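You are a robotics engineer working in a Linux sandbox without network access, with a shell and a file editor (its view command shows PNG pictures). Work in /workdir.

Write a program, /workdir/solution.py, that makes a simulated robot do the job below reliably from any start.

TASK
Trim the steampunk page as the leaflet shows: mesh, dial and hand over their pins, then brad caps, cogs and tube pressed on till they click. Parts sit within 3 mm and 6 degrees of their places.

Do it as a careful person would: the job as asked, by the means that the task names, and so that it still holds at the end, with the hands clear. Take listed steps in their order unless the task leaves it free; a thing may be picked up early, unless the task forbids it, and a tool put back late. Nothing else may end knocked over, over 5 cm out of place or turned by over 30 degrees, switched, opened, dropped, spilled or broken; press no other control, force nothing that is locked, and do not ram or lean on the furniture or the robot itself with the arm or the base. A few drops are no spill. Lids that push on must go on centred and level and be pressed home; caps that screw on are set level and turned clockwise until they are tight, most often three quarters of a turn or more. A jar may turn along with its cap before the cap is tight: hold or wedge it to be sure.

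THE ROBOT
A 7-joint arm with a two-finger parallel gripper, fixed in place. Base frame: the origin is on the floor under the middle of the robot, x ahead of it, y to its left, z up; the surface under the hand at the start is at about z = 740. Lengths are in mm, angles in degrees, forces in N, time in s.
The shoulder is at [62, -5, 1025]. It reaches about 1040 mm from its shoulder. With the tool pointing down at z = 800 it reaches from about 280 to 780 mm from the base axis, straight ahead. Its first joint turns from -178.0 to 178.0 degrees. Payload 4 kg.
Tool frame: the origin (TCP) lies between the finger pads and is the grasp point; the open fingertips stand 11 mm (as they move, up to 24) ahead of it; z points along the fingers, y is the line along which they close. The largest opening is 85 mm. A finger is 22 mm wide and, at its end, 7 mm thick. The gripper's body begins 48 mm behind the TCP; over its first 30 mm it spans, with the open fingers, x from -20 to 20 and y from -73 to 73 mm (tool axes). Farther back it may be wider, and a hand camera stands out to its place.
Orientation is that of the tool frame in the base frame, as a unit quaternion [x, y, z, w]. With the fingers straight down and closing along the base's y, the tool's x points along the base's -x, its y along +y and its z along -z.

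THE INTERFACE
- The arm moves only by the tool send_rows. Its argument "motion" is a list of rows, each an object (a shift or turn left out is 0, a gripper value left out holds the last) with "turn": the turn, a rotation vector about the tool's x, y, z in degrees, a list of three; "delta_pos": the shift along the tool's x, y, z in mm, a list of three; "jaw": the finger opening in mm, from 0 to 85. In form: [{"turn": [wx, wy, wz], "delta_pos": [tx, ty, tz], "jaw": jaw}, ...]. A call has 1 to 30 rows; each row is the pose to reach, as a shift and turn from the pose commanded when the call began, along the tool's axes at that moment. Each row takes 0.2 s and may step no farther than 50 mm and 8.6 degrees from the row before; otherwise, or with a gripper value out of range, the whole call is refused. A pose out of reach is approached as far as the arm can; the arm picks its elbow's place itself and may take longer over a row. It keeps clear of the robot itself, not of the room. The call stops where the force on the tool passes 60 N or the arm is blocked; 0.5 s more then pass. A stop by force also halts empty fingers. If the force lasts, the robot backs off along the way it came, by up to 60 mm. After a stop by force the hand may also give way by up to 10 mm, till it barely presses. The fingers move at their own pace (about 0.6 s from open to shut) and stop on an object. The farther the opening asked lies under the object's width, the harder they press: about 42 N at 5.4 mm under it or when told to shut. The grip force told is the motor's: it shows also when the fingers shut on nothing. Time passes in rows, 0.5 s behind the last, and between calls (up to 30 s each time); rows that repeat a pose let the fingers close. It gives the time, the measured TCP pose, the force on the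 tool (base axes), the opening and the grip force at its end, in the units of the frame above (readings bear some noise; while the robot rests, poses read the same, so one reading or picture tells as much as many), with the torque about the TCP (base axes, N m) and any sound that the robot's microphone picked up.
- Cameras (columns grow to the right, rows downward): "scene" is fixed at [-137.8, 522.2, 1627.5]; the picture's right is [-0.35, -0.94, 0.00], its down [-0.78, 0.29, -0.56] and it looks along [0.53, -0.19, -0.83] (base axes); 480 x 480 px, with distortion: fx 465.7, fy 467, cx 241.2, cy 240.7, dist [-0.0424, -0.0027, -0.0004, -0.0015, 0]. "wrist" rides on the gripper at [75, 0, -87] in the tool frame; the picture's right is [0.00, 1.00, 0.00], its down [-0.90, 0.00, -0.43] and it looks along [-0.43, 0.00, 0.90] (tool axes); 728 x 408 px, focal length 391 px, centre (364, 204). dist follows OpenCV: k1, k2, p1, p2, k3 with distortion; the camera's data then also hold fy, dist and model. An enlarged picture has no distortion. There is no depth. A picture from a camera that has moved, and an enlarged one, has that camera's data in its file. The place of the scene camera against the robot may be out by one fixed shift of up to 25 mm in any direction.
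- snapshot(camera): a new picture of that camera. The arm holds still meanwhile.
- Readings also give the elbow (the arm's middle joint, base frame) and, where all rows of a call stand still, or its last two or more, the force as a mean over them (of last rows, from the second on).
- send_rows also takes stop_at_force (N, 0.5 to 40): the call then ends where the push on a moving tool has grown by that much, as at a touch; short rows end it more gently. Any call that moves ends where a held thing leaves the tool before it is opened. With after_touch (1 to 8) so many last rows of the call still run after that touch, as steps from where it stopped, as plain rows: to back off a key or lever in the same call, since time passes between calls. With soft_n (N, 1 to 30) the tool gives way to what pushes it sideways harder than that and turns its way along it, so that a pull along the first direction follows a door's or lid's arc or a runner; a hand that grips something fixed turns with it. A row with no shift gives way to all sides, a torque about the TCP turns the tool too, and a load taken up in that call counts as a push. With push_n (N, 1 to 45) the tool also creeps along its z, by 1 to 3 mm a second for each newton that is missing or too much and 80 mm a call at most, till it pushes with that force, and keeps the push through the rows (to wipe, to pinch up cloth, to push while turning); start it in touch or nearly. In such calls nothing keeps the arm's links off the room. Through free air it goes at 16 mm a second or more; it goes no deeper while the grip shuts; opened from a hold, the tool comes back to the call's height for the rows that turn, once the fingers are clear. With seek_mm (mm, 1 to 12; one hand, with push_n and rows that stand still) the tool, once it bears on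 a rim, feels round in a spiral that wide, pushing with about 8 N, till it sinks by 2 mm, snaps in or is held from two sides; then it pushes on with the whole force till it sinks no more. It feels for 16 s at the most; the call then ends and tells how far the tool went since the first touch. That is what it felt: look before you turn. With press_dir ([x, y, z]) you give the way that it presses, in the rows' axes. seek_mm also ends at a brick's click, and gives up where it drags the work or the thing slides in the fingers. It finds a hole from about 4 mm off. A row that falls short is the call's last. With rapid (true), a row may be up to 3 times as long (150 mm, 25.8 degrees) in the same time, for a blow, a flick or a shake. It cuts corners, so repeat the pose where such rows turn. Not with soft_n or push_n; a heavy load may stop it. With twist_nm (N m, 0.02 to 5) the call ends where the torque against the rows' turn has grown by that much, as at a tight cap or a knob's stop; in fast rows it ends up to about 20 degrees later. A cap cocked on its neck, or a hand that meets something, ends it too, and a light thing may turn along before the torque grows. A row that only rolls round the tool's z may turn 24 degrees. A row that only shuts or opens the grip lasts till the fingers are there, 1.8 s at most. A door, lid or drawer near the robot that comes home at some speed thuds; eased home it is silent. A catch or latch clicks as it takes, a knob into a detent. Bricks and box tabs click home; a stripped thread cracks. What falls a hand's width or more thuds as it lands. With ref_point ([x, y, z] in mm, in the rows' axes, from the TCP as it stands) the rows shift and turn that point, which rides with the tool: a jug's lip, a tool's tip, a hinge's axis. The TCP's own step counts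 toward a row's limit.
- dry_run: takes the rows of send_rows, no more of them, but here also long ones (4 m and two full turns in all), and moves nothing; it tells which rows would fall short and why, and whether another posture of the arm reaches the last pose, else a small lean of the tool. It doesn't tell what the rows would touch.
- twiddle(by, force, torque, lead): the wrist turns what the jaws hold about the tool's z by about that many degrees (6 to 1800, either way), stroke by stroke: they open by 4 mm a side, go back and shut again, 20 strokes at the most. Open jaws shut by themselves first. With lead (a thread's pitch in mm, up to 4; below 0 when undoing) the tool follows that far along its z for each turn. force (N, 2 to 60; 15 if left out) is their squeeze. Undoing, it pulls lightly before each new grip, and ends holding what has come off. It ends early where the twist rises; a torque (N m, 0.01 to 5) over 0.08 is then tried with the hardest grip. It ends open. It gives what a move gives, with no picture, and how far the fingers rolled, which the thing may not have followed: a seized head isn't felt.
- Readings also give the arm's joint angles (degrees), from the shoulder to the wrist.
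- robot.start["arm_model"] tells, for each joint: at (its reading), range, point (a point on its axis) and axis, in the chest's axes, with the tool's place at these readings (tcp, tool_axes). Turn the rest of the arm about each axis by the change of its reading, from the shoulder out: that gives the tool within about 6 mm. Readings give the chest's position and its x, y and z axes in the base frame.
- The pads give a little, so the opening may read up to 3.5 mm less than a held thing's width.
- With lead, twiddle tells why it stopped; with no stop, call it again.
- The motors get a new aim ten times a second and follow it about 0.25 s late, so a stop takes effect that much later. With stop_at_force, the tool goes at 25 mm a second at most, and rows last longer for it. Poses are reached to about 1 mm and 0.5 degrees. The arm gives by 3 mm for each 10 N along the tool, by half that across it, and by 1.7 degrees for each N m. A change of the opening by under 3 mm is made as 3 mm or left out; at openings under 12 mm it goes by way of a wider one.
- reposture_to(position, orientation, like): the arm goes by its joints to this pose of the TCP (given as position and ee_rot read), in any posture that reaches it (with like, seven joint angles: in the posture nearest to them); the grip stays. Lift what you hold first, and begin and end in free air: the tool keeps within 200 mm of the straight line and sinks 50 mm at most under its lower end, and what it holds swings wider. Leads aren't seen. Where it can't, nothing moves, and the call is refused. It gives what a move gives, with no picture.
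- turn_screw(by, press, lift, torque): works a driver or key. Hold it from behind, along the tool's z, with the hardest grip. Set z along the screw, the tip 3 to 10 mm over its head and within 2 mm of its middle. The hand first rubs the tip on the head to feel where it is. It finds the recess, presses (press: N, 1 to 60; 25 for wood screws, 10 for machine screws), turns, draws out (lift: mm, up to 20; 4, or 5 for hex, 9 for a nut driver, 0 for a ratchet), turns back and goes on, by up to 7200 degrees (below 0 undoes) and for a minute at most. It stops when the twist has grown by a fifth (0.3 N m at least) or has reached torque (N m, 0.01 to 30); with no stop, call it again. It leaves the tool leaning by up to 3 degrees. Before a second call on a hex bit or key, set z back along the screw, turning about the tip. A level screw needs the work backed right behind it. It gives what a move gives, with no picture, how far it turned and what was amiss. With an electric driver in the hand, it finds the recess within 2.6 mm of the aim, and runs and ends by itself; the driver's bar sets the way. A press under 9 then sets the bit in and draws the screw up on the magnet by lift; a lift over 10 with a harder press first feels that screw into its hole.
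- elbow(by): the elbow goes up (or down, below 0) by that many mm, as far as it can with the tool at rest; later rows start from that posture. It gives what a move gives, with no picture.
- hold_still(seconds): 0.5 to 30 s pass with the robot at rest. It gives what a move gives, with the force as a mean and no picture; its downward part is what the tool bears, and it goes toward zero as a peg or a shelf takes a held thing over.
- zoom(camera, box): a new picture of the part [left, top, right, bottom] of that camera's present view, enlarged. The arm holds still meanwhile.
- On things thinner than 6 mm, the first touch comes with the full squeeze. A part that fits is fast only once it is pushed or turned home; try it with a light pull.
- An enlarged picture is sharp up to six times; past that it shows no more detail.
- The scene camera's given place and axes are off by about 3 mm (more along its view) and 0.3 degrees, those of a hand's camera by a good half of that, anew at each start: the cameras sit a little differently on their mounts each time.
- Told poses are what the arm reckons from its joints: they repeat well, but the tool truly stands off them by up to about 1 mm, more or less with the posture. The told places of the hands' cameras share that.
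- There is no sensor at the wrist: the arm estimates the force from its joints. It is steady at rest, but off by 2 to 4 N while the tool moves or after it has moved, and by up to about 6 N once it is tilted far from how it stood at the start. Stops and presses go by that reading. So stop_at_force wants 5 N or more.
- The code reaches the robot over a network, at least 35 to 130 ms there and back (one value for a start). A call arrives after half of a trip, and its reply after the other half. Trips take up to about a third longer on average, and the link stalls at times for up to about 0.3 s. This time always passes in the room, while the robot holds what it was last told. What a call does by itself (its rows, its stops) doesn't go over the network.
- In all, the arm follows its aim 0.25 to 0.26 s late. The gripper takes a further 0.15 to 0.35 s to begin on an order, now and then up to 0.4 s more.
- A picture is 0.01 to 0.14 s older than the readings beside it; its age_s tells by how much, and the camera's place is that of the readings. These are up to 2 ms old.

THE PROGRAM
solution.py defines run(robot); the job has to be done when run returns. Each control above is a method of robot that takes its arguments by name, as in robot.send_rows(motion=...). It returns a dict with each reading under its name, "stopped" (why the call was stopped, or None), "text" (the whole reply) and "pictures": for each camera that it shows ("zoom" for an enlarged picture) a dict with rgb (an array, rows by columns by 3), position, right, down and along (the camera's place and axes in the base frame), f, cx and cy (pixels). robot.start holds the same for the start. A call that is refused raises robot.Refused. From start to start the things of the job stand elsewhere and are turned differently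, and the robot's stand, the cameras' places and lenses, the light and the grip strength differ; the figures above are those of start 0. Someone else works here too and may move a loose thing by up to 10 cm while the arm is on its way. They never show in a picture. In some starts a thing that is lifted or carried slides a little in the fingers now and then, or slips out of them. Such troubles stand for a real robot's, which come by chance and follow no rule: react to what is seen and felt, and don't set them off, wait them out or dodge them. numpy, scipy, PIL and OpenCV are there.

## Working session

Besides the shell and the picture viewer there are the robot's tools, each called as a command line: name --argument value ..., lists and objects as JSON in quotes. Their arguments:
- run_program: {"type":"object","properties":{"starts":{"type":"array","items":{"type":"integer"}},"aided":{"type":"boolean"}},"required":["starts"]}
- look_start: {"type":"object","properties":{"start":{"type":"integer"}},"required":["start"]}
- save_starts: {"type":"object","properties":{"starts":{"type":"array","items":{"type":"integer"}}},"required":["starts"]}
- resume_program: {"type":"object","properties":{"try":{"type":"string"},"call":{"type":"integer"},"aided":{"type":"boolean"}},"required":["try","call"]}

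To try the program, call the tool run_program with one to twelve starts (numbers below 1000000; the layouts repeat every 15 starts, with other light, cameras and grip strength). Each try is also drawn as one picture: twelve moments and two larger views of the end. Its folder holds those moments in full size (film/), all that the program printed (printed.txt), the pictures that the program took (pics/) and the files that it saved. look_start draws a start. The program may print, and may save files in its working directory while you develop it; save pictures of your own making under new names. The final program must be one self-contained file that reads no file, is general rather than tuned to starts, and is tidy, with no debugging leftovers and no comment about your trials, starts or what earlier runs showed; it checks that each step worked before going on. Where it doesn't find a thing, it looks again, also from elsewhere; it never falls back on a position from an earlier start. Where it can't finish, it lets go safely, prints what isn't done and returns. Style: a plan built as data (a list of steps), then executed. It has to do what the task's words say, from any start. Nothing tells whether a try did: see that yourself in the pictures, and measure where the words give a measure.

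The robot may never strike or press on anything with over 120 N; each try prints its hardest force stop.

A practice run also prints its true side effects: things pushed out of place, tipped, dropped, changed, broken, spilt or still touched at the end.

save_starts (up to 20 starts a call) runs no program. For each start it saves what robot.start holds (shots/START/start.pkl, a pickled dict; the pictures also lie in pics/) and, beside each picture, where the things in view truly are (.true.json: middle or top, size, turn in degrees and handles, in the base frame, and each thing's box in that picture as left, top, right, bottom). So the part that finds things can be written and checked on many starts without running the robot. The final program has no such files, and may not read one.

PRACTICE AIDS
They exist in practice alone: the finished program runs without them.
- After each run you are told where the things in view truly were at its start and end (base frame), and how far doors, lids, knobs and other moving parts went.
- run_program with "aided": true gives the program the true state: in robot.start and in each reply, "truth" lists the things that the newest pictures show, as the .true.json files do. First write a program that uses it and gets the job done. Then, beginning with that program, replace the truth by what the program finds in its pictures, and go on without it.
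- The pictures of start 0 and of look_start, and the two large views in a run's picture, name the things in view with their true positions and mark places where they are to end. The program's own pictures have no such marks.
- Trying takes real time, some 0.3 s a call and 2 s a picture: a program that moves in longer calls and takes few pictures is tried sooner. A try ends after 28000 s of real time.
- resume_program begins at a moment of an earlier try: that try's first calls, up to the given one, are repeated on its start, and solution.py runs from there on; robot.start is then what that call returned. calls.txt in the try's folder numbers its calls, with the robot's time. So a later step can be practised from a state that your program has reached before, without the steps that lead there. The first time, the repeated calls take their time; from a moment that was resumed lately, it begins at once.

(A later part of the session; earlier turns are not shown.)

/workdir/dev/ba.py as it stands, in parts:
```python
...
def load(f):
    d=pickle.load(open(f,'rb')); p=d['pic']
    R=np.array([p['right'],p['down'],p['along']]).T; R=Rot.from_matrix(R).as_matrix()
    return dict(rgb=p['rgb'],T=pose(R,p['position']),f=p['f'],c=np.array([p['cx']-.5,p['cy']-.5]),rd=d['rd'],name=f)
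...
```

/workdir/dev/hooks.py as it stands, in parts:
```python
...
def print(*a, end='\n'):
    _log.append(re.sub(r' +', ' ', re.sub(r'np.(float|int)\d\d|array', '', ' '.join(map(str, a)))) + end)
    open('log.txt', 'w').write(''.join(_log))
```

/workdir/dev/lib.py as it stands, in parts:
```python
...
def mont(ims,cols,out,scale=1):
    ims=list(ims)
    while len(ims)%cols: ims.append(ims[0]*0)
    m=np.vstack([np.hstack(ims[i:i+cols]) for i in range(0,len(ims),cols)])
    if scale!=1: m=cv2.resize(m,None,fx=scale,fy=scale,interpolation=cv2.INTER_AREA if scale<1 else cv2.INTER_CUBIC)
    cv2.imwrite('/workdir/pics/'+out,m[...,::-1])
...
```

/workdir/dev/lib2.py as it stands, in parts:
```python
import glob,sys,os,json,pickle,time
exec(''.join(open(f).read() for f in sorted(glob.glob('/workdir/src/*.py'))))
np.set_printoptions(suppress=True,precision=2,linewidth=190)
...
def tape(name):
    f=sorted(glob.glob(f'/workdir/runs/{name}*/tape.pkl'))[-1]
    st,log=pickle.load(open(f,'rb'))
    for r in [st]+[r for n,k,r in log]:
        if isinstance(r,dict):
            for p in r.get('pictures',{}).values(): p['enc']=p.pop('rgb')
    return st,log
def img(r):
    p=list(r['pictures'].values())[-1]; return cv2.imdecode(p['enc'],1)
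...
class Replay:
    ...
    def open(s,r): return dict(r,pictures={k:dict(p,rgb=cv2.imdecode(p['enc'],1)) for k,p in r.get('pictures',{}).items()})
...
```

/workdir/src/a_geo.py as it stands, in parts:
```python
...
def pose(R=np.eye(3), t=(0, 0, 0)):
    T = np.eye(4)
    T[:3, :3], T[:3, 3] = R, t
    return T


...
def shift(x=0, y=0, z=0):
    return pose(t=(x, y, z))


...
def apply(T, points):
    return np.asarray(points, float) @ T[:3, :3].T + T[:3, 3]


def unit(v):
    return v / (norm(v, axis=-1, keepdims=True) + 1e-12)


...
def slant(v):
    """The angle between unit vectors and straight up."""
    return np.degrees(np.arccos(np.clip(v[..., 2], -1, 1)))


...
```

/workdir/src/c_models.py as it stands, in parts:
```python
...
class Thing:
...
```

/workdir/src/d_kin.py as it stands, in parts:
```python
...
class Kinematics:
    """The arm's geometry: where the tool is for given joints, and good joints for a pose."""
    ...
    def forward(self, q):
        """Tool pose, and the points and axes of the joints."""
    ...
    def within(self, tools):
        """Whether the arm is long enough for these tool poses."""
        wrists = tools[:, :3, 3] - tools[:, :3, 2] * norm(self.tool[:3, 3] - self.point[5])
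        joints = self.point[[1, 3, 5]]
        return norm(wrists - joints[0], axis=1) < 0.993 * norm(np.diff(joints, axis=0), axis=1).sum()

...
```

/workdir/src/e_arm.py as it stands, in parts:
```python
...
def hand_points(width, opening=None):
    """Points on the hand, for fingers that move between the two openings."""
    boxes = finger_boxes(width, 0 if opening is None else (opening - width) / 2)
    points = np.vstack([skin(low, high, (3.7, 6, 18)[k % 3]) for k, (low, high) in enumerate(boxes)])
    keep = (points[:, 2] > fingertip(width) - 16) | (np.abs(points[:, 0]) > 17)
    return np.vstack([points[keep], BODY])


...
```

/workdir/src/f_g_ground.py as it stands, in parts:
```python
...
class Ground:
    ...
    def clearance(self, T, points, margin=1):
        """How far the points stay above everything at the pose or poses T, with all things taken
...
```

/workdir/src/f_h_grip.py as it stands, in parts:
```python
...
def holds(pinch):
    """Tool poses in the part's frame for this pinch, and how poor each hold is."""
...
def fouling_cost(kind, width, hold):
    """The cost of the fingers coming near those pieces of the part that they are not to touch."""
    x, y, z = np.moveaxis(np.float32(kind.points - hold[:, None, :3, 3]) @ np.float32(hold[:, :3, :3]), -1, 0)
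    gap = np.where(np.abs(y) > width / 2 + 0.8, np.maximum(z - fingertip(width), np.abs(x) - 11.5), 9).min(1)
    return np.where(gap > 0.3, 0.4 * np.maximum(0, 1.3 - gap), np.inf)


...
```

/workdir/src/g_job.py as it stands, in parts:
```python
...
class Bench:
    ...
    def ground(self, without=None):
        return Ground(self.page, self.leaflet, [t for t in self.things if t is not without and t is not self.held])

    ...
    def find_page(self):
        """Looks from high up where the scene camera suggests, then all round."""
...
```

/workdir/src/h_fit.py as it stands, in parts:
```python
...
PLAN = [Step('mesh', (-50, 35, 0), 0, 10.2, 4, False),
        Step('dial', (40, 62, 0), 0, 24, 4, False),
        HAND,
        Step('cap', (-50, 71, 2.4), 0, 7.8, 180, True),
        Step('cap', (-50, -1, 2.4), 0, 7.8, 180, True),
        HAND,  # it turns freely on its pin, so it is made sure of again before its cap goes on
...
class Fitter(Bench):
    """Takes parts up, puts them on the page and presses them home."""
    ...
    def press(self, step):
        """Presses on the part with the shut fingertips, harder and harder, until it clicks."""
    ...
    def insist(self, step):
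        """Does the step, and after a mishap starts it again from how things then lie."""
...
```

```bash
cd /workdir && cat > dev/v5.py <<'EOF'
exec(open('/workdir/dev/lib2.py').read())
out=[]
for name in ['014_start1/','014_start13','015_start11','015_start5','016_start39','016_start42','016_start34','016_start36']:
    st,log=tape(name.rstrip('/')) if not name.endswith('/') else (lambda f:f)(pickle.load(open('/workdir/runs/'+name+'tape.pkl','rb')))
    kin=Kinematics(st); i=0
    while i<len(log):
        nm,kw,r=log[i]
        if 'push_n' in kw and 'push_n' not in log[i-1][1] and 'stop_at_force' in log[i-1][1]:
            t=log[i-1][2]; seq=[]; T0=pose(Rot.from_quat(t['ee_rot']).as_matrix(),t['position']); sh=np.zeros(3); j=i
            while True:
                nm,kw,r=log[j]; T=pose(Rot.from_quat(r['ee_rot']).as_matrix(),r['position'])
                d=T0[:3,:3]@np.array(kw['motion'][-1]['delta_pos']); sh=sh+d*(1,1,0)
                seq.append(dict(F=np.array(r['contact_force']),M=np.array(r['wrist_torque']),d=T[:3,3]-T0[:3,3],rot=Rot.from_matrix(T[:3,:3]@T0[:3,:3].T).as_rotvec(degrees=True),sh=sh.copy(),push=kw.get('push_n'),heard=r.get('heard',''),q=np.radians(r['joint angles'])))
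                j+=1
                if kw.get('push_n')==2: break
            out.append(dict(name=name,i=i,T0=T0,F0=np.array(t['contact_force']),seq=seq,J=kin.forward(seq[0]['q']))); i=j
        i+=1
pickle.dump(out,open('dev/press.pkl','wb'))
for p in out:
    rad=unit((p['T0'][:3,3]-(62,0,0))*(1,1,0)); tan=np.cross((0,0,1),rad); B=np.array([rad,tan,(0,0,1)])
    s=p['seq']; a=s[-2] if not s[-2]['heard'] or len(s)<3 else s[-3]
    print(p['name'][4:],p['i'],'r %.0f'%norm(p['T0'][:2,3]-(62,0)),'q3 %4.0f'%np.degrees(s[0]['q'][2]),'snap@',[x['push'] for x in s if x['heard']],'F',(B@a['F']).round(1),'d',(B@a['d']).round(1),'aim',(B@a['sh'])[:2].round(1),'rot',(B@a['rot']).round(1),'eased',(B@s[-1]['d']).round(1),(B@s[-1]['sh'])[:2].round(1))
EOF
OMP_NUM_THREADS=1 python dev/v5.py | cut -c1-220
```

```text
start1/ 137 r 673 q3   22 snap@ [26] F [-6.8  0.1 17.9] d [ 0.6  0.3 -0.9] aim [-0.6 -0. ] rot [-0.1 -0.4  0.2] eased [-0.4  0.5 -1.4] [-1.4  0. ]
start1/ 175 r 606 q3   10 snap@ [33] F [-7.1 -0.3 26.1] d [ 0.9  0.3 -1.2] aim [-1.  -0.1] rot [ 0.  -0.6  0.1] eased [-1.6  0.3 -0.9] [-1.8 -0.1]
start1/ 216 r 641 q3   10 snap@ [2] F [-9.6 -0.2 50. ] d [ 0.4  0.1 -1.9] aim [-6.7 -0.6] rot [ 0.1 -1.8  0.1] eased [-3.1 -0.5 -1.2] [-6.7 -0.6]
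start1/ 258 r 511 q3   13 snap@ [26] F [-2.9 -0.8 17.3] d [ 0.4 -0.  -0.5] aim [-0.1 -0.1] rot [ 0.1 -0.3 -0. ] eased [-0.6  0.1 -1.1] [-0.4 -0.2]
start1/ 296 r 551 q3   -1 snap@ [26] F [-4.5 -0.8 17.9] d [ 0.6  0.2 -0.8] aim [-0.2 -0.1] rot [-0.1 -0.2  0. ] eased [-0.4  0.6 -1.4] [-0.8 -0.2]
start1/ 331 r 563 q3   14 snap@ [26] F [-4.3 -1.5 17.9] d [ 0.7  0.2 -0.9] aim [-0.1 -0.2] rot [ 0.1 -0.5  0.1] eased [-0.6  0.1 -1.1] [-0.6 -0.4]
start1/ 367 r 525 q3    6 snap@ [18] F [-0.8 -1.4 10.1] d [ 0.1 -0.1 -0.4] aim [0. 0.] rot [-0.  -0.2 -0.1] eased [-0.8 -0.3  0. ] [-0.1 -0.2]
start13 138 r 692 q3   25 snap@ [18] F [-3.   1.3 10.5] d [ 0.2  0.2 -0.3] aim [-0.  0.] rot [0. 0. 0.] eased [-0.7  0.3 -1.2] [-0.4  0.2]
start13 172 r 627 q3   32 snap@ [33] F [-7.8  1.8 26.5] d [ 0.9  0.5 -1.4] aim [-0.9  0.4] rot [-0.  -0.3 -0. ] eased [-1.9  1.  -1.1] [-1.8  0.7]
start13 239 r 655 q3    0 snap@ [2] F [-9.8 -0.1 50.5] d [ 0.6  0.7 -1.9] aim [-7.3  0.4] rot [-0. -2.  0.] eased [-5.7  0.  -1.2] [-7.3  0.4]
start13 281 r 525 q3   10 snap@ [26] F [-4.6  0.8 18.2] d [ 0.5 -0.1 -0.5] aim [-0.5  0.1] rot [ 0.  -0.3 -0. ] eased [-1.1  0.4 -1.1] [-1.   0.2]
start13 316 r 568 q3  -10 snap@ [33] F [-5.8 -0.4 25.9] d [ 0.3 -0.2 -0.6] aim [-0.2  0. ] rot [ 0.  -0.2 -0. ] eased [-1.8 -0.1 -0.1] [-0.9 -0. ]
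start13 353 r 577 q3  -23 snap@ [33] F [-6.7  1.8 25.9] d [ 0.4  0.5 -0.5] aim [-0.6  0.6] rot [ 0.  -0.5  0. ] eased [-1.9  1.  -1. ] [-1.4  0.8]
start13 392 r 547 q3    7 snap@ [18] F [-3.9  1.2  9.4] d [ 0.2 -0.1 -0.2] aim [0. 0.] rot [0. 0. 0.] eased [-0.9  0.9  0.5] [-0.5  0.1]
start11 155 r 486 q3  -18 snap@ [18] F [ 0.3 -0.8  9.2] d [ 0.1 -0.1 -0.4] aim [0. 0.] rot [-0.  -0.2  0. ] eased [-0.7 -0.7 -1.3] [ 0.  -0.1]
start11 189 r 417 q3   26 snap@ [18] F [ 0.8 -0.4  9.5] d [ 0.2  0.  -0.4] aim [ 0. -0.] rot [ 0.1 -0.1  0. ] eased [ 0.   0.4 -1.1] [ 0.1 -0. ]
start11 237 r 462 q3   -2 snap@ [26] F [-1.2  0.9 17.6] d [ 0.4 -0.4 -1. ] aim [-0.  0.] rot [-0.  -0.3  0.1] eased [-0.3 -0.1 -1. ] [-0.2  0.1]
start11 273 r 329 q3   16 snap@ [26] F [-1.8 -1.5 19.8] d [-0.2  0.  -0.8] aim [ 0.  -0.2] rot [ 0.1 -0.1 -0. ] eased [-0.5  0.  -1.2] [-0.2 -0.3]
start11 308 r 367 q3    4 snap@ [26] F [-0.8 -0.2 17.6] d [ 0.2 -0.2 -0.7] aim [ 0.1 -0.1] rot [ 0.1 -0.2  0.1] eased [-0.1 -0.1 -1.2] [ 0.  -0.1]
start11 344 r 382 q3   19 snap@ [26] F [-1.8 -0.5 17.5] d [ 0.9  0.  -0.9] aim [-0.1 -0.1] rot [ 0.1 -0.1  0. ] eased [-0.5 -0.2 -0.9] [-0.3 -0.1]
start11 378 r 333 q3   24 snap@ [26] F [-2.2 -0.2 18.3] d [ 0.1  0.2 -0.5] aim [-0.1 -0.1] rot [0.1 0.  0. ] eased [-0.3  0.1  0.2] [-0.4 -0.1]
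start5 162 r 661 q3   21 snap@ [18] F [-1.9  0.7  9.5] d [ 0.2  0.  -0.5] aim [ 0. -0.] rot [ 0.  -0.3  0. ] eased [-0.4 -0.1 -1.2] [-0.2  0.1]
start5 196 r 591 q3    4 snap@ [18] F [-2.6  0.9  9.5] d [ 0.5  0.1 -0.4] aim [0. 0.] rot [0. 0. 0.] eased [-0.7 -0.  -0.7] [-0.3  0.1]
start5 236 r 634 q3   -9 snap@ [26] F [-5.2  0.  18. ] d [ 0.1  0.1 -0.7] aim [-0.2  0. ] rot [-0.  -0.3 -0. ] eased [-1.6  0.1 -1.1] [-0.8  0. ]
start5 290 r 502 q3   -2 snap@ [33] F [-6.4 -1.8 25. ] d [ 0.1 -0.1 -0.6] aim [-1.  -0.3] rot [-0.1 -0.5 -0. ] eased [-1.6  0.2 -0.8] [-1.8 -0.6]
start5 327 r 540 q3   -2 snap@ [33] F [-8.   0.3 26. ] d [-0.2  0.1 -0.6] aim [-1.2 -0.2] rot [ 0.1 -0.3  0.1] eased [-3.   0.  -0.8] [-2.2 -0.1]
start5 363 r 555 q3   26 snap@ [33] F [-7.6  0.4 26. ] d [ 0.4 -0.2 -0.9] aim [-1.2 -0.1] rot [ 0.2 -0.7 -0. ] eased [-1.4 -0.  -1.2] [-2.1 -0.1]
start5 401 r 507 q3  -21 snap@ [26] F [-6.8  0.3 18.2] d [ 0.3  0.1 -0.5] aim [-0.6 -0.1] rot [-0.1 -0.4 -0.1] eased [-1.6 -0.1  0.2] [-1.4 -0.1]
start39 137 r 626 q3   18 snap@ [33] F [-7.5 -0.7 26.4] d [ 0.9  0.2 -1.4] aim [-0.9 -0.1] rot [ 0.  -0.6 -0. ] eased [-0.7  0.  -1.3] [-1.8 -0.2]
start39 174 r 559 q3   18 snap@ [18] F [-3.9 -1.4  9.7] d [ 0.6 -0.3 -0.4] aim [-0. -0.] rot [-0.  -0.1 -0. ] eased [ 0.1 -0.2 -1.4] [-0.5 -0.2]
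start39 214 r 592 q3   -6 snap@ [18] F [-4.2 -0.2  9.5] d [-0.1  0.1 -0.7] aim [0. 0.] rot [-0.1 -0.4  0. ] eased [-0.7  0.  -1.2] [-0.5 -0. ]
start39 248 r 461 q3    4 snap@ [33] F [-7.4 -0.7 26.1] d [ 0.2 -0.3 -0.8] aim [-1.  0.] rot [ 0.1 -0.6 -0.1] eased [-0.8  0.1 -1.3] [-1.9 -0.1]
start39 287 r 503 q3    6 snap@ [26] F [-5.8 -1.1 17.7] d [ 0.2 -0.1 -0.5] aim [-0.5 -0.1] rot [-0.1 -0.5 -0. ] eased [-0.6 -0.1 -1.2] [-1.2 -0.2]
start39 323 r 514 q3  -13 snap@ [26] F [-5.2 -1.8 18.3] d [ 0.6  0.  -0.9] aim [-0.6 -0.2] rot [-0.2 -0.4  0.1] eased [-0.2  0.1 -1.2] [-1.2 -0.4]
start42 157 r 550 q3    9 snap@ [26] F [-2.8 -0.1 17.8] d [ 1.  -0.5 -1.1] aim [0. 0.] rot [-0.1 -0.4 -0. ] eased [-0.3 -0.3 -1.1] [-0.3 -0. ]
start42 207 r 480 q3    7 snap@ [18] F [-1.3 -0.3 10. ] d [ 0.3 -0.2 -0.4] aim [-0.  0.] rot [ 0.  -0.2  0. ] eased [-0.  -0.1 -1.1] [-0.2 -0. ]
start42 247 r 528 q3   24 snap@ [45] F [-8.8  0.6 51. ] d [ 0.3 -0.2 -1.9] aim [-6.2  0.3] rot [ 0.2 -1.4 -0. ] eased [-3.6 -0.2 -0.9] [-6.2  0.3]
start42 288 r 396 q3   -5 snap@ [26] F [-3.1 -0.6 17.6] d [ 0.5  0.  -0.9] aim [-0.2 -0.1] rot [ 0.1 -0.2  0. ] eased [ 0.5 -0.1 -1.4] [-0.5 -0.2]
start42 325 r 433 q3    9 snap@ [18] F [ 1.2 -0.9 10.1] d [ 0.3  0.1 -0.5] aim [0. 0.] rot [-0.  -0.3 -0. ] eased [-0.6 -0.6 -1.1] [ 0.1 -0.1]
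start42 364 r 451 q3   -2 snap@ [33] F [-4.6 -0.5 25.6] d [ 0.3  0.1 -0.9] aim [-0.6  0. ] rot [ 0.  -0.5  0. ] eased [-1.9 -0.3 -0.9] [-1.2 -0. ]
start42 401 r 396 q3   25 snap@ [18] F [-0.6  1.1 11. ] d [-0.1 -0.  -0.2] aim [-0.  0.] rot [ 0.2 -0.4 -0. ] eased [-0.5  0.2  0.4] [-0.1  0.1]
start34 136 r 475 q3    4 snap@ [26] F [-2.4 -0.7 17. ] d [ 0.3 -0.6 -0.8] aim [ 0.  -0.1] rot [ 0.1 -0.2  0.2] eased [-0.5 -0.9 -1.2] [-0.3 -0.2]
start34 171 r 404 q3    1 snap@ [26] F [-2.4 -1.2 17.4] d [ 0.4 -0.3 -0.5] aim [-0.1 -0.2] rot [ 0.  -0.3  0.1] eased [-0.7 -0.5 -0.9] [-0.3 -0.3]
start34 235 r 460 q3    0 snap@ [26] F [-2.3 -0.6 17.8] d [ 0.9  0.2 -0.8] aim [-0.1 -0.2] rot [ 0.2 -0.3 -0.1] eased [-0.1 -0.3 -1. ] [-0.4 -0.2]
start34 271 r 329 q3   14 snap@ [26] F [-0.7 -1.9 18.3] d [ 0.4 -0.3 -0.6] aim [ 0.  -0.1] rot [-0.1 -0.2  0.1] eased [-0.6 -0.6 -0.9] [-0.  -0.3]
start34 307 r 361 q3   11 snap@ [33] F [-4.7  1.1 27.5] d [ 0.6 -0.  -0.9] aim [-0.5  0.2] rot [ 0.2 -0.3  0. ] eased [-1.2  0.2 -1.4] [-1.   0.3]
start34 345 r 382 q3   13 snap@ [33] F [-2.  -1.5 25.7] d [ 0.6 -0.1 -0.6] aim [-0.2 -0.2] rot [ 0.1 -0.4  0.1] eased [-0.4 -0.8 -1.1] [-0.4 -0.3]
start34 382 r 318 q3   -9 snap@ [18] F [-0.8 -1.8 11. ] d [ 0.3  0.  -0.2] aim [0. 0.] rot [-0.2  0.   0. ] eased [-0.4 -0.2  0.4] [-0.1 -0.2]
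start36 134 r 674 q3   -9 snap@ [39] F [-9.7  0.4 32.9] d [ 1.2  0.  -1.3] aim [-2.7  0.1] rot [ 0.1 -0.9  0. ] eased [-2.3  0.3 -1. ] [-3.9  0.1]
start36 171 r 606 q3   19 snap@ [18] F [-3.2  0.9 10.1] d [ 0.3  0.1 -0.5] aim [0. 0.] rot [ 0.1 -0.2 -0. ] eased [-0.1  0.2 -1. ] [-0.4  0.1]
start36 211 r 641 q3    0 snap@ [2] F [-9.8  0.5 49.6] d [ 0.3  0.1 -1.8] aim [-7.4 -0.3] rot [-0.2 -1.7  0.1] eased [-3.7 -0.5 -1.1] [-7.4 -0.3]
start36 253 r 511 q3   14 snap@ [26] F [-4.  -0.6 17.4] d [ 0.8 -0.2 -0.5] aim [-0.2  0.1] rot [ 0.  -0.2 -0. ] eased [ 0.3 -0.4 -1.1] [-0.7 -0. ]
start36 315 r 552 q3  -21 snap@ [18] F [-1.9  2.4  9.4] d [ 0.6 -0.  -0.4] aim [-0.  0.] rot [-0.1 -0.1 -0. ] eased [ 0.  -0.1 -1. ] [-0.2  0.3]
start36 351 r 564 q3   -6 snap@ [26] F [-6.7 -0.3 17.9] d [ 0.2 -0.2 -0.7] aim [-0.4 -0. ] rot [ 0.1 -0.3  0.1] eased [-0.3 -0.1 -1.3] [-1.2 -0.1]
start36 389 r 525 q3    3 snap@ [26] F [-3.4  0.5 19. ] d [ 0.4  0.4 -0.4] aim [-0.2 -0. ] rot [-0.  -0.2  0. ] eased [-1.4  0.8  0.1] [-0.7  0. ]
```

```bash
cd /workdir && cat > dev/v6.py <<'EOF'
exec(open('/workdir/dev/lib2.py').read())
P=pickle.load(open('dev/press.pkl','rb'))
# differences between successive pushes (<=45 N): tip shift - aim shift = C dF
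rows=[]
for p in P:
    rad=unit((p['T0'][:3,3]-(62,0,0))*(1,1,0)); tan=np.cross((0,0,1),rad); B=np.array([rad,tan,(0,0,1)])
    T,pts,axes=p['J']; tip=T[:3,3]+24*T[:3,2]; J=B@np.cross(axes,tip-pts).T
    s=[x for x in p['seq'] if x['push'] and x['push']>2][:6]
    for a,b in zip(s,s[1:]):
        tipd=lambda x:x['d']+np.cross(np.radians(x['rot']),24*p['T0'][:3,2])
        rows.append((norm(p['T0'][:2,3]-(62,0)),B@(tipd(b)-tipd(a)-(b['sh']-a['sh'])),B@(b['F']-a['F']),J,bool(b['heard'])))
r=np.array([x[0] for x in rows]); D=np.array([x[1] for x in rows]); F=np.array([x[2] for x in rows]); J=np.array([x[3] for x in rows]); sn=np.array([x[4] for x in rows])
print(len(r),sn.sum())
for lo,hi in ((300,420),(420,500),(500,580),(580,700)):
    m=(r>=lo)&(r<hi); A=np.c_[F[m,0],F[m,2]]; c=np.linalg.lstsq(A,D[m,0],rcond=None)[0]
    print(lo,hi,m.sum(),c,'mean dFr/dFz %.2f  D/dFz %.3f'%(F[m,0].sum()/F[m,2].sum(),D[m,0].sum()/F[m,2].sum()),'res',np.std(A@c-D[m,0]).round(2))
c=np.linalg.lstsq(F[:,1:2],D[:,1],rcond=None)[0]; print('tangential',c)
from scipy.optimize import nnls
A=np.concatenate([np.c_[J[:,k,:]*np.einsum('nkj,nk->nj',J,F)/1e6,F[:,k]] for k in (0,1)]); y=np.r_[D[:,0],D[:,1]]
c,res=nnls(A,y); print(c,np.std(A@c-y))
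for k in np.argsort(r)[::12]: C=J[k]@np.diag(c[:7])@J[k].T/1e6; print(round(r[k]),C[:,2],C[0,0])
for p in P[:22]:
    rad=unit((p['T0'][:3,3]-(62,0,0))*(1,1,0)); tan=np.cross((0,0,1),rad); B=np.array([rad,tan,(0,0,1)])
    print(round(norm(p['T0'][:2,3]-(62,0))),' | '.join('%.0f F%.1f d%.1f a%.1f'%(x['F'][2],rad@x['F'],rad@(x['d']+np.cross(np.radians(x['rot']),24*p['T0'][:3,2])),rad@x['sh']) for x in p['seq']))
EOF
OMP_NUM_THREADS=1 python dev/v6.py | cut -c1-260
```

```text
121 51
300 420 23 [0.15 0.04] mean dFr/dFz -0.19  D/dFz 0.015 res 0.24
420 500 15 [0.19 0.1 ] mean dFr/dFz -0.27  D/dFz 0.045 res 0.23
500 580 46 [0.27 0.14] mean dFr/dFz -0.25  D/dFz 0.077 res 0.23
580 700 37 [0.31 0.2 ] mean dFr/dFz -0.29  D/dFz 0.116 res 0.33
tangential [0.03]
[0.   0.29 0.23 0.95 0.   0.12 0.   0.  ] 0.241697415613879
318 [ 0.09 -0.    0.04] 0.39957231755425265
382 [0.12 0.   0.06] 0.3774967002267299
451 [ 0.14 -0.    0.09] 0.3557250849503181
480 [0.15 0.   0.11] 0.3435166613188438
511 [0.15 0.   0.12] 0.32133624203770167
528 [0.15 0.01 0.13] 0.29436139775047254
555 [0.15 0.01 0.14] 0.2817583557945506
591 [0.17 0.   0.16] 0.2815328354682543
634 [ 0.17 -0.01  0.19] 0.23983586127466405
655 [0.17 0.   0.2 ] 0.2255139212820275
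692 [0.16 0.02 0.21] 0.17766422306485694
673 10 F-5.0 d0.5 a0.0 | 18 F-6.8 d0.8 a-0.6 | 26 F-9.1 d0.6 a-1.4 | 2 F1.6 d-0.3 a-1.4
606 10 F-3.3 d0.3 a-0.0 | 17 F-4.8 d0.7 a-0.4 | 26 F-7.1 d1.1 a-1.0 | 34 F-9.7 d0.7 a-1.8 | 1 F1.5 d-1.5 a-1.8
641 11 F-2.1 d0.4 a-0.0 | 19 F-5.6 d1.0 a-0.3 | 26 F-7.2 d1.0 a-0.9 | 34 F-8.9 d1.0 a-1.8 | 40 F-10.2 d1.0 a-2.9 | 45 F-9.8 d1.1 a-4.1 | 45 F-8.9 d1.1 a-5.3 | 48 F-10.3 d1.1 a-5.3 | 46 F-7.4 d1.0 a-6.5 | 50 F-9.6 d1.2 a-6.7 | 3 F4.3 d-2.8 a-6.7
511 10 F-0.7 d0.2 a0.0 | 17 F-2.9 d0.5 a-0.1 | 26 F-5.1 d0.5 a-0.4 | 3 F2.5 d-0.5 a-0.4
551 11 F-1.9 d0.5 a-0.0 | 18 F-4.5 d0.7 a-0.2 | 27 F-7.3 d0.5 a-0.8 | 2 F1.5 d-0.4 a-0.8
563 10 F-1.1 d0.5 a-0.0 | 18 F-4.3 d0.9 a-0.1 | 26 F-6.1 d0.8 a-0.6 | 1 F1.7 d-0.5 a-0.6
525 10 F-0.8 d0.2 a0.0 | 18 F-2.4 d0.8 a-0.1 | 2 F1.5 d-0.8 a-0.1
692 10 F-3.0 d0.2 a-0.0 | 17 F-6.1 d0.5 a-0.4 | 3 F0.9 d-0.7 a-0.4
627 10 F-3.1 d0.2 a-0.0 | 18 F-4.2 d0.3 a-0.4 | 26 F-7.8 d1.0 a-0.9 | 34 F-9.1 d0.8 a-1.8 | 1 F0.6 d-1.9 a-1.8
655 9 F-3.4 d0.3 a-0.0 | 18 F-5.5 d0.8 a-0.4 | 26 F-8.8 d0.9 a-1.1 | 33 F-9.3 d1.3 a-2.1 | 39 F-10.7 d1.4 a-3.2 | 45 F-11.7 d1.5 a-4.5 | 46 F-10.3 d1.4 a-5.9 | 48 F-10.0 d1.5 a-6.0 | 45 F-7.7 d1.4 a-7.2 | 50 F-9.8 d1.5 a-7.3 | 3 F-0.0 d-5.6 a-7.3
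525 10 F-3.8 d0.2 a0.0 | 18 F-4.6 d0.6 a-0.5 | 27 F-7.2 d0.6 a-1.0 | 3 F-0.3 d-1.0 a-1.0
568 10 F0.5 d0.5 a-0.0 | 18 F-2.6 d0.6 a0.1 | 26 F-5.8 d0.4 a-0.2 | 32 F-7.2 d0.0 a-0.9 | 2 F0.4 d-1.8 a-0.9
577 10 F-1.3 d0.5 a0.0 | 18 F-3.5 d0.5 a-0.2 | 26 F-6.7 d0.6 a-0.6 | 32 F-7.4 d0.3 a-1.4 | 1 F0.2 d-1.9 a-1.4
547 9 F-3.9 d0.2 a0.0 | 18 F-5.3 d0.2 a-0.5 | 1 F-0.2 d-1.0 a-0.5
486 9 F0.3 d0.1 a0.0 | 18 F-1.8 d0.6 a0.0 | 2 F2.7 d-0.7 a0.0
417 10 F0.8 d0.3 a0.0 | 17 F-1.2 d0.4 a0.1 | 2 F2.3 d0.0 a0.1
462 10 F-0.2 d0.1 a0.0 | 18 F-1.2 d0.5 a-0.0 | 26 F-3.1 d0.6 a-0.2 | 2 F2.1 d-0.3 a-0.2
329 9 F0.1 d0.1 a-0.0 | 20 F-1.8 d-0.2 a0.0 | 25 F-2.4 d-0.5 a-0.2 | 2 F1.8 d-0.5 a-0.2
367 10 F0.9 d0.5 a-0.0 | 18 F-0.8 d0.2 a0.1 | 25 F-3.0 d-0.0 a0.0 | 2 F1.9 d-0.1 a0.0
382 9 F-0.4 d0.4 a0.0 | 18 F-1.8 d0.9 a-0.1 | 26 F-3.7 d0.6 a-0.3 | 2 F1.6 d-0.5 a-0.3
333 10 F-0.7 d0.1 a-0.0 | 18 F-2.2 d0.1 a-0.1 | 26 F-2.4 d0.1 a-0.4 | 2 F0.7 d-0.3 a-0.4
661 10 F-1.9 d0.4 a0.0 | 18 F-6.2 d0.2 a-0.2 | 2 F-0.2 d-0.3 a-0.2
```

```bash
cd /workdir && cat > dev/v1.py <<'EOF'
import sys
SRC=sys.argv[3] if sys.argv[3:] else 'src'
exec(open('/workdir/dev/lib2.py').read().replace('/workdir/src/','/workdir/%s/'%SRC))
R=Replay(sys.argv[1])
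F=Fitter(R)
_cg=choose_grip
def choose_grip(thing,seats,ground,kin,limit):
    if thing.kind.name==sys.argv[2]:
        pickle.dump((R.i,thing.T,F.page,F.leaflet,[(t.kind.name,t.T) for t in F.things],F.arm.mount),open('/workdir/dev/v1_%s.pkl'%sys.argv[1],'wb')); print(R.i,F.leaflet); sys.exit()
    return _cg(thing,seats,ground,kin,limit)
F.find_page()
for step in PLAN: F.insist(step)
EOF
OMP_NUM_THREADS=1 python dev/v1.py 016_start39 tube src_bak_015 2>&1 | tail -2
cat > dev/v2.py <<'EOF'
exec(open('/workdir/dev/lib2.py').read())
i,T,page,leaflet,things,mount=pickle.load(open('/workdir/dev/v1_016_start39.pkl','rb'))
R=Replay('016_start39'); F=Fitter(R); F.page=page; F.leaflet=leaflet; F.things=[Thing(F.kinds[k],U) for k,U in things]
t=[t for t in F.things if t.kind.name=='tube'][0]; ground=F.ground(t); kin=F.kin; k=t.kind
P=inv(page)@T; print('axis',P[:3,2],P[:3,3])
for pinch in k.pinches:
    hold,cost=holds(pinch); tools=T@hold
    lean=slant(-tools[:,:3,2]); ok=lean<62; n=[ok.sum()]
    ok&=kin.within(tools)&kin.within(shift(z=55)@tools); n.append(ok.sum()); print('min lean',lean[ok].min())
    idx=np.flatnonzero(ok); idx=idx[np.isfinite(fouling_cost(k,pinch.width,hold[idx]))]; n.append(len(idx))
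    pts=hand_points(pinch.width,pinch.width+6); c=ground.clearance(tools[idx],pts); b=idx[c.argmax()]; print('best clearance',c.max(),lean[b])
    cl=np.array([ground.clearance(tools[b],p[None]) for p in pts]); print([ (pts[j].round(),apply(inv(page)@tools[b],pts[j]).round(),cl[j].round(1)) for j in np.argsort(cl)[:3]])
    print('  ',pinch.width,n)
zs=[j for j in range(i) if R.log[j][0]=='zoom']
out=[cv2.resize(img(R.log[j][2]),(728,408)) for j in zs[:2]+zs[3:5]+zs[-2:]]
mont(out,2,'lf.png')
EOF
OMP_NUM_THREADS=1 python dev/v2.py 2>&1 | sed 's/np.float[0-9]*//g;s/array//g' | tail -42
```

```text
  close tube 0.78 [-294.9  192.9   -6. ] tilt 90
336 [array([-353.97,  214.53]), array([ 83.92, 206.88])]
axis [0.74 0.67 0.  ] [-294.87  192.85   -6.  ]
min lean 30.000095838504432
best clearance -2.215848 30.000095838504432
[(([-11.,  17.,  24.]), ([-285.,  183.,  -15.]), (-2.2)), (([-7., 17., 24.]), ([-282.,  185.,  -15.]), (-2.2)), (([-4., 17., 24.]), ([-280.,  187.,  -15.]), (-2.2))]
   13 [np.int64(33144), np.int64(6600), 6600]
min lean 30.000095838504418
best clearance -8.845545 60.00003194620927
[(([-4., 40., 19.]), ([-264.,  218.,   -5.]), (-8.8)), (([11., 40., 19.]), ([-269.,  224.,    8.]), (-8.7)), (([-7., 40., 19.]), ([-263.,  217.,   -8.]), (-7.8))]
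   58 [np.int64(3416), np.int64(1052), 1052]
```

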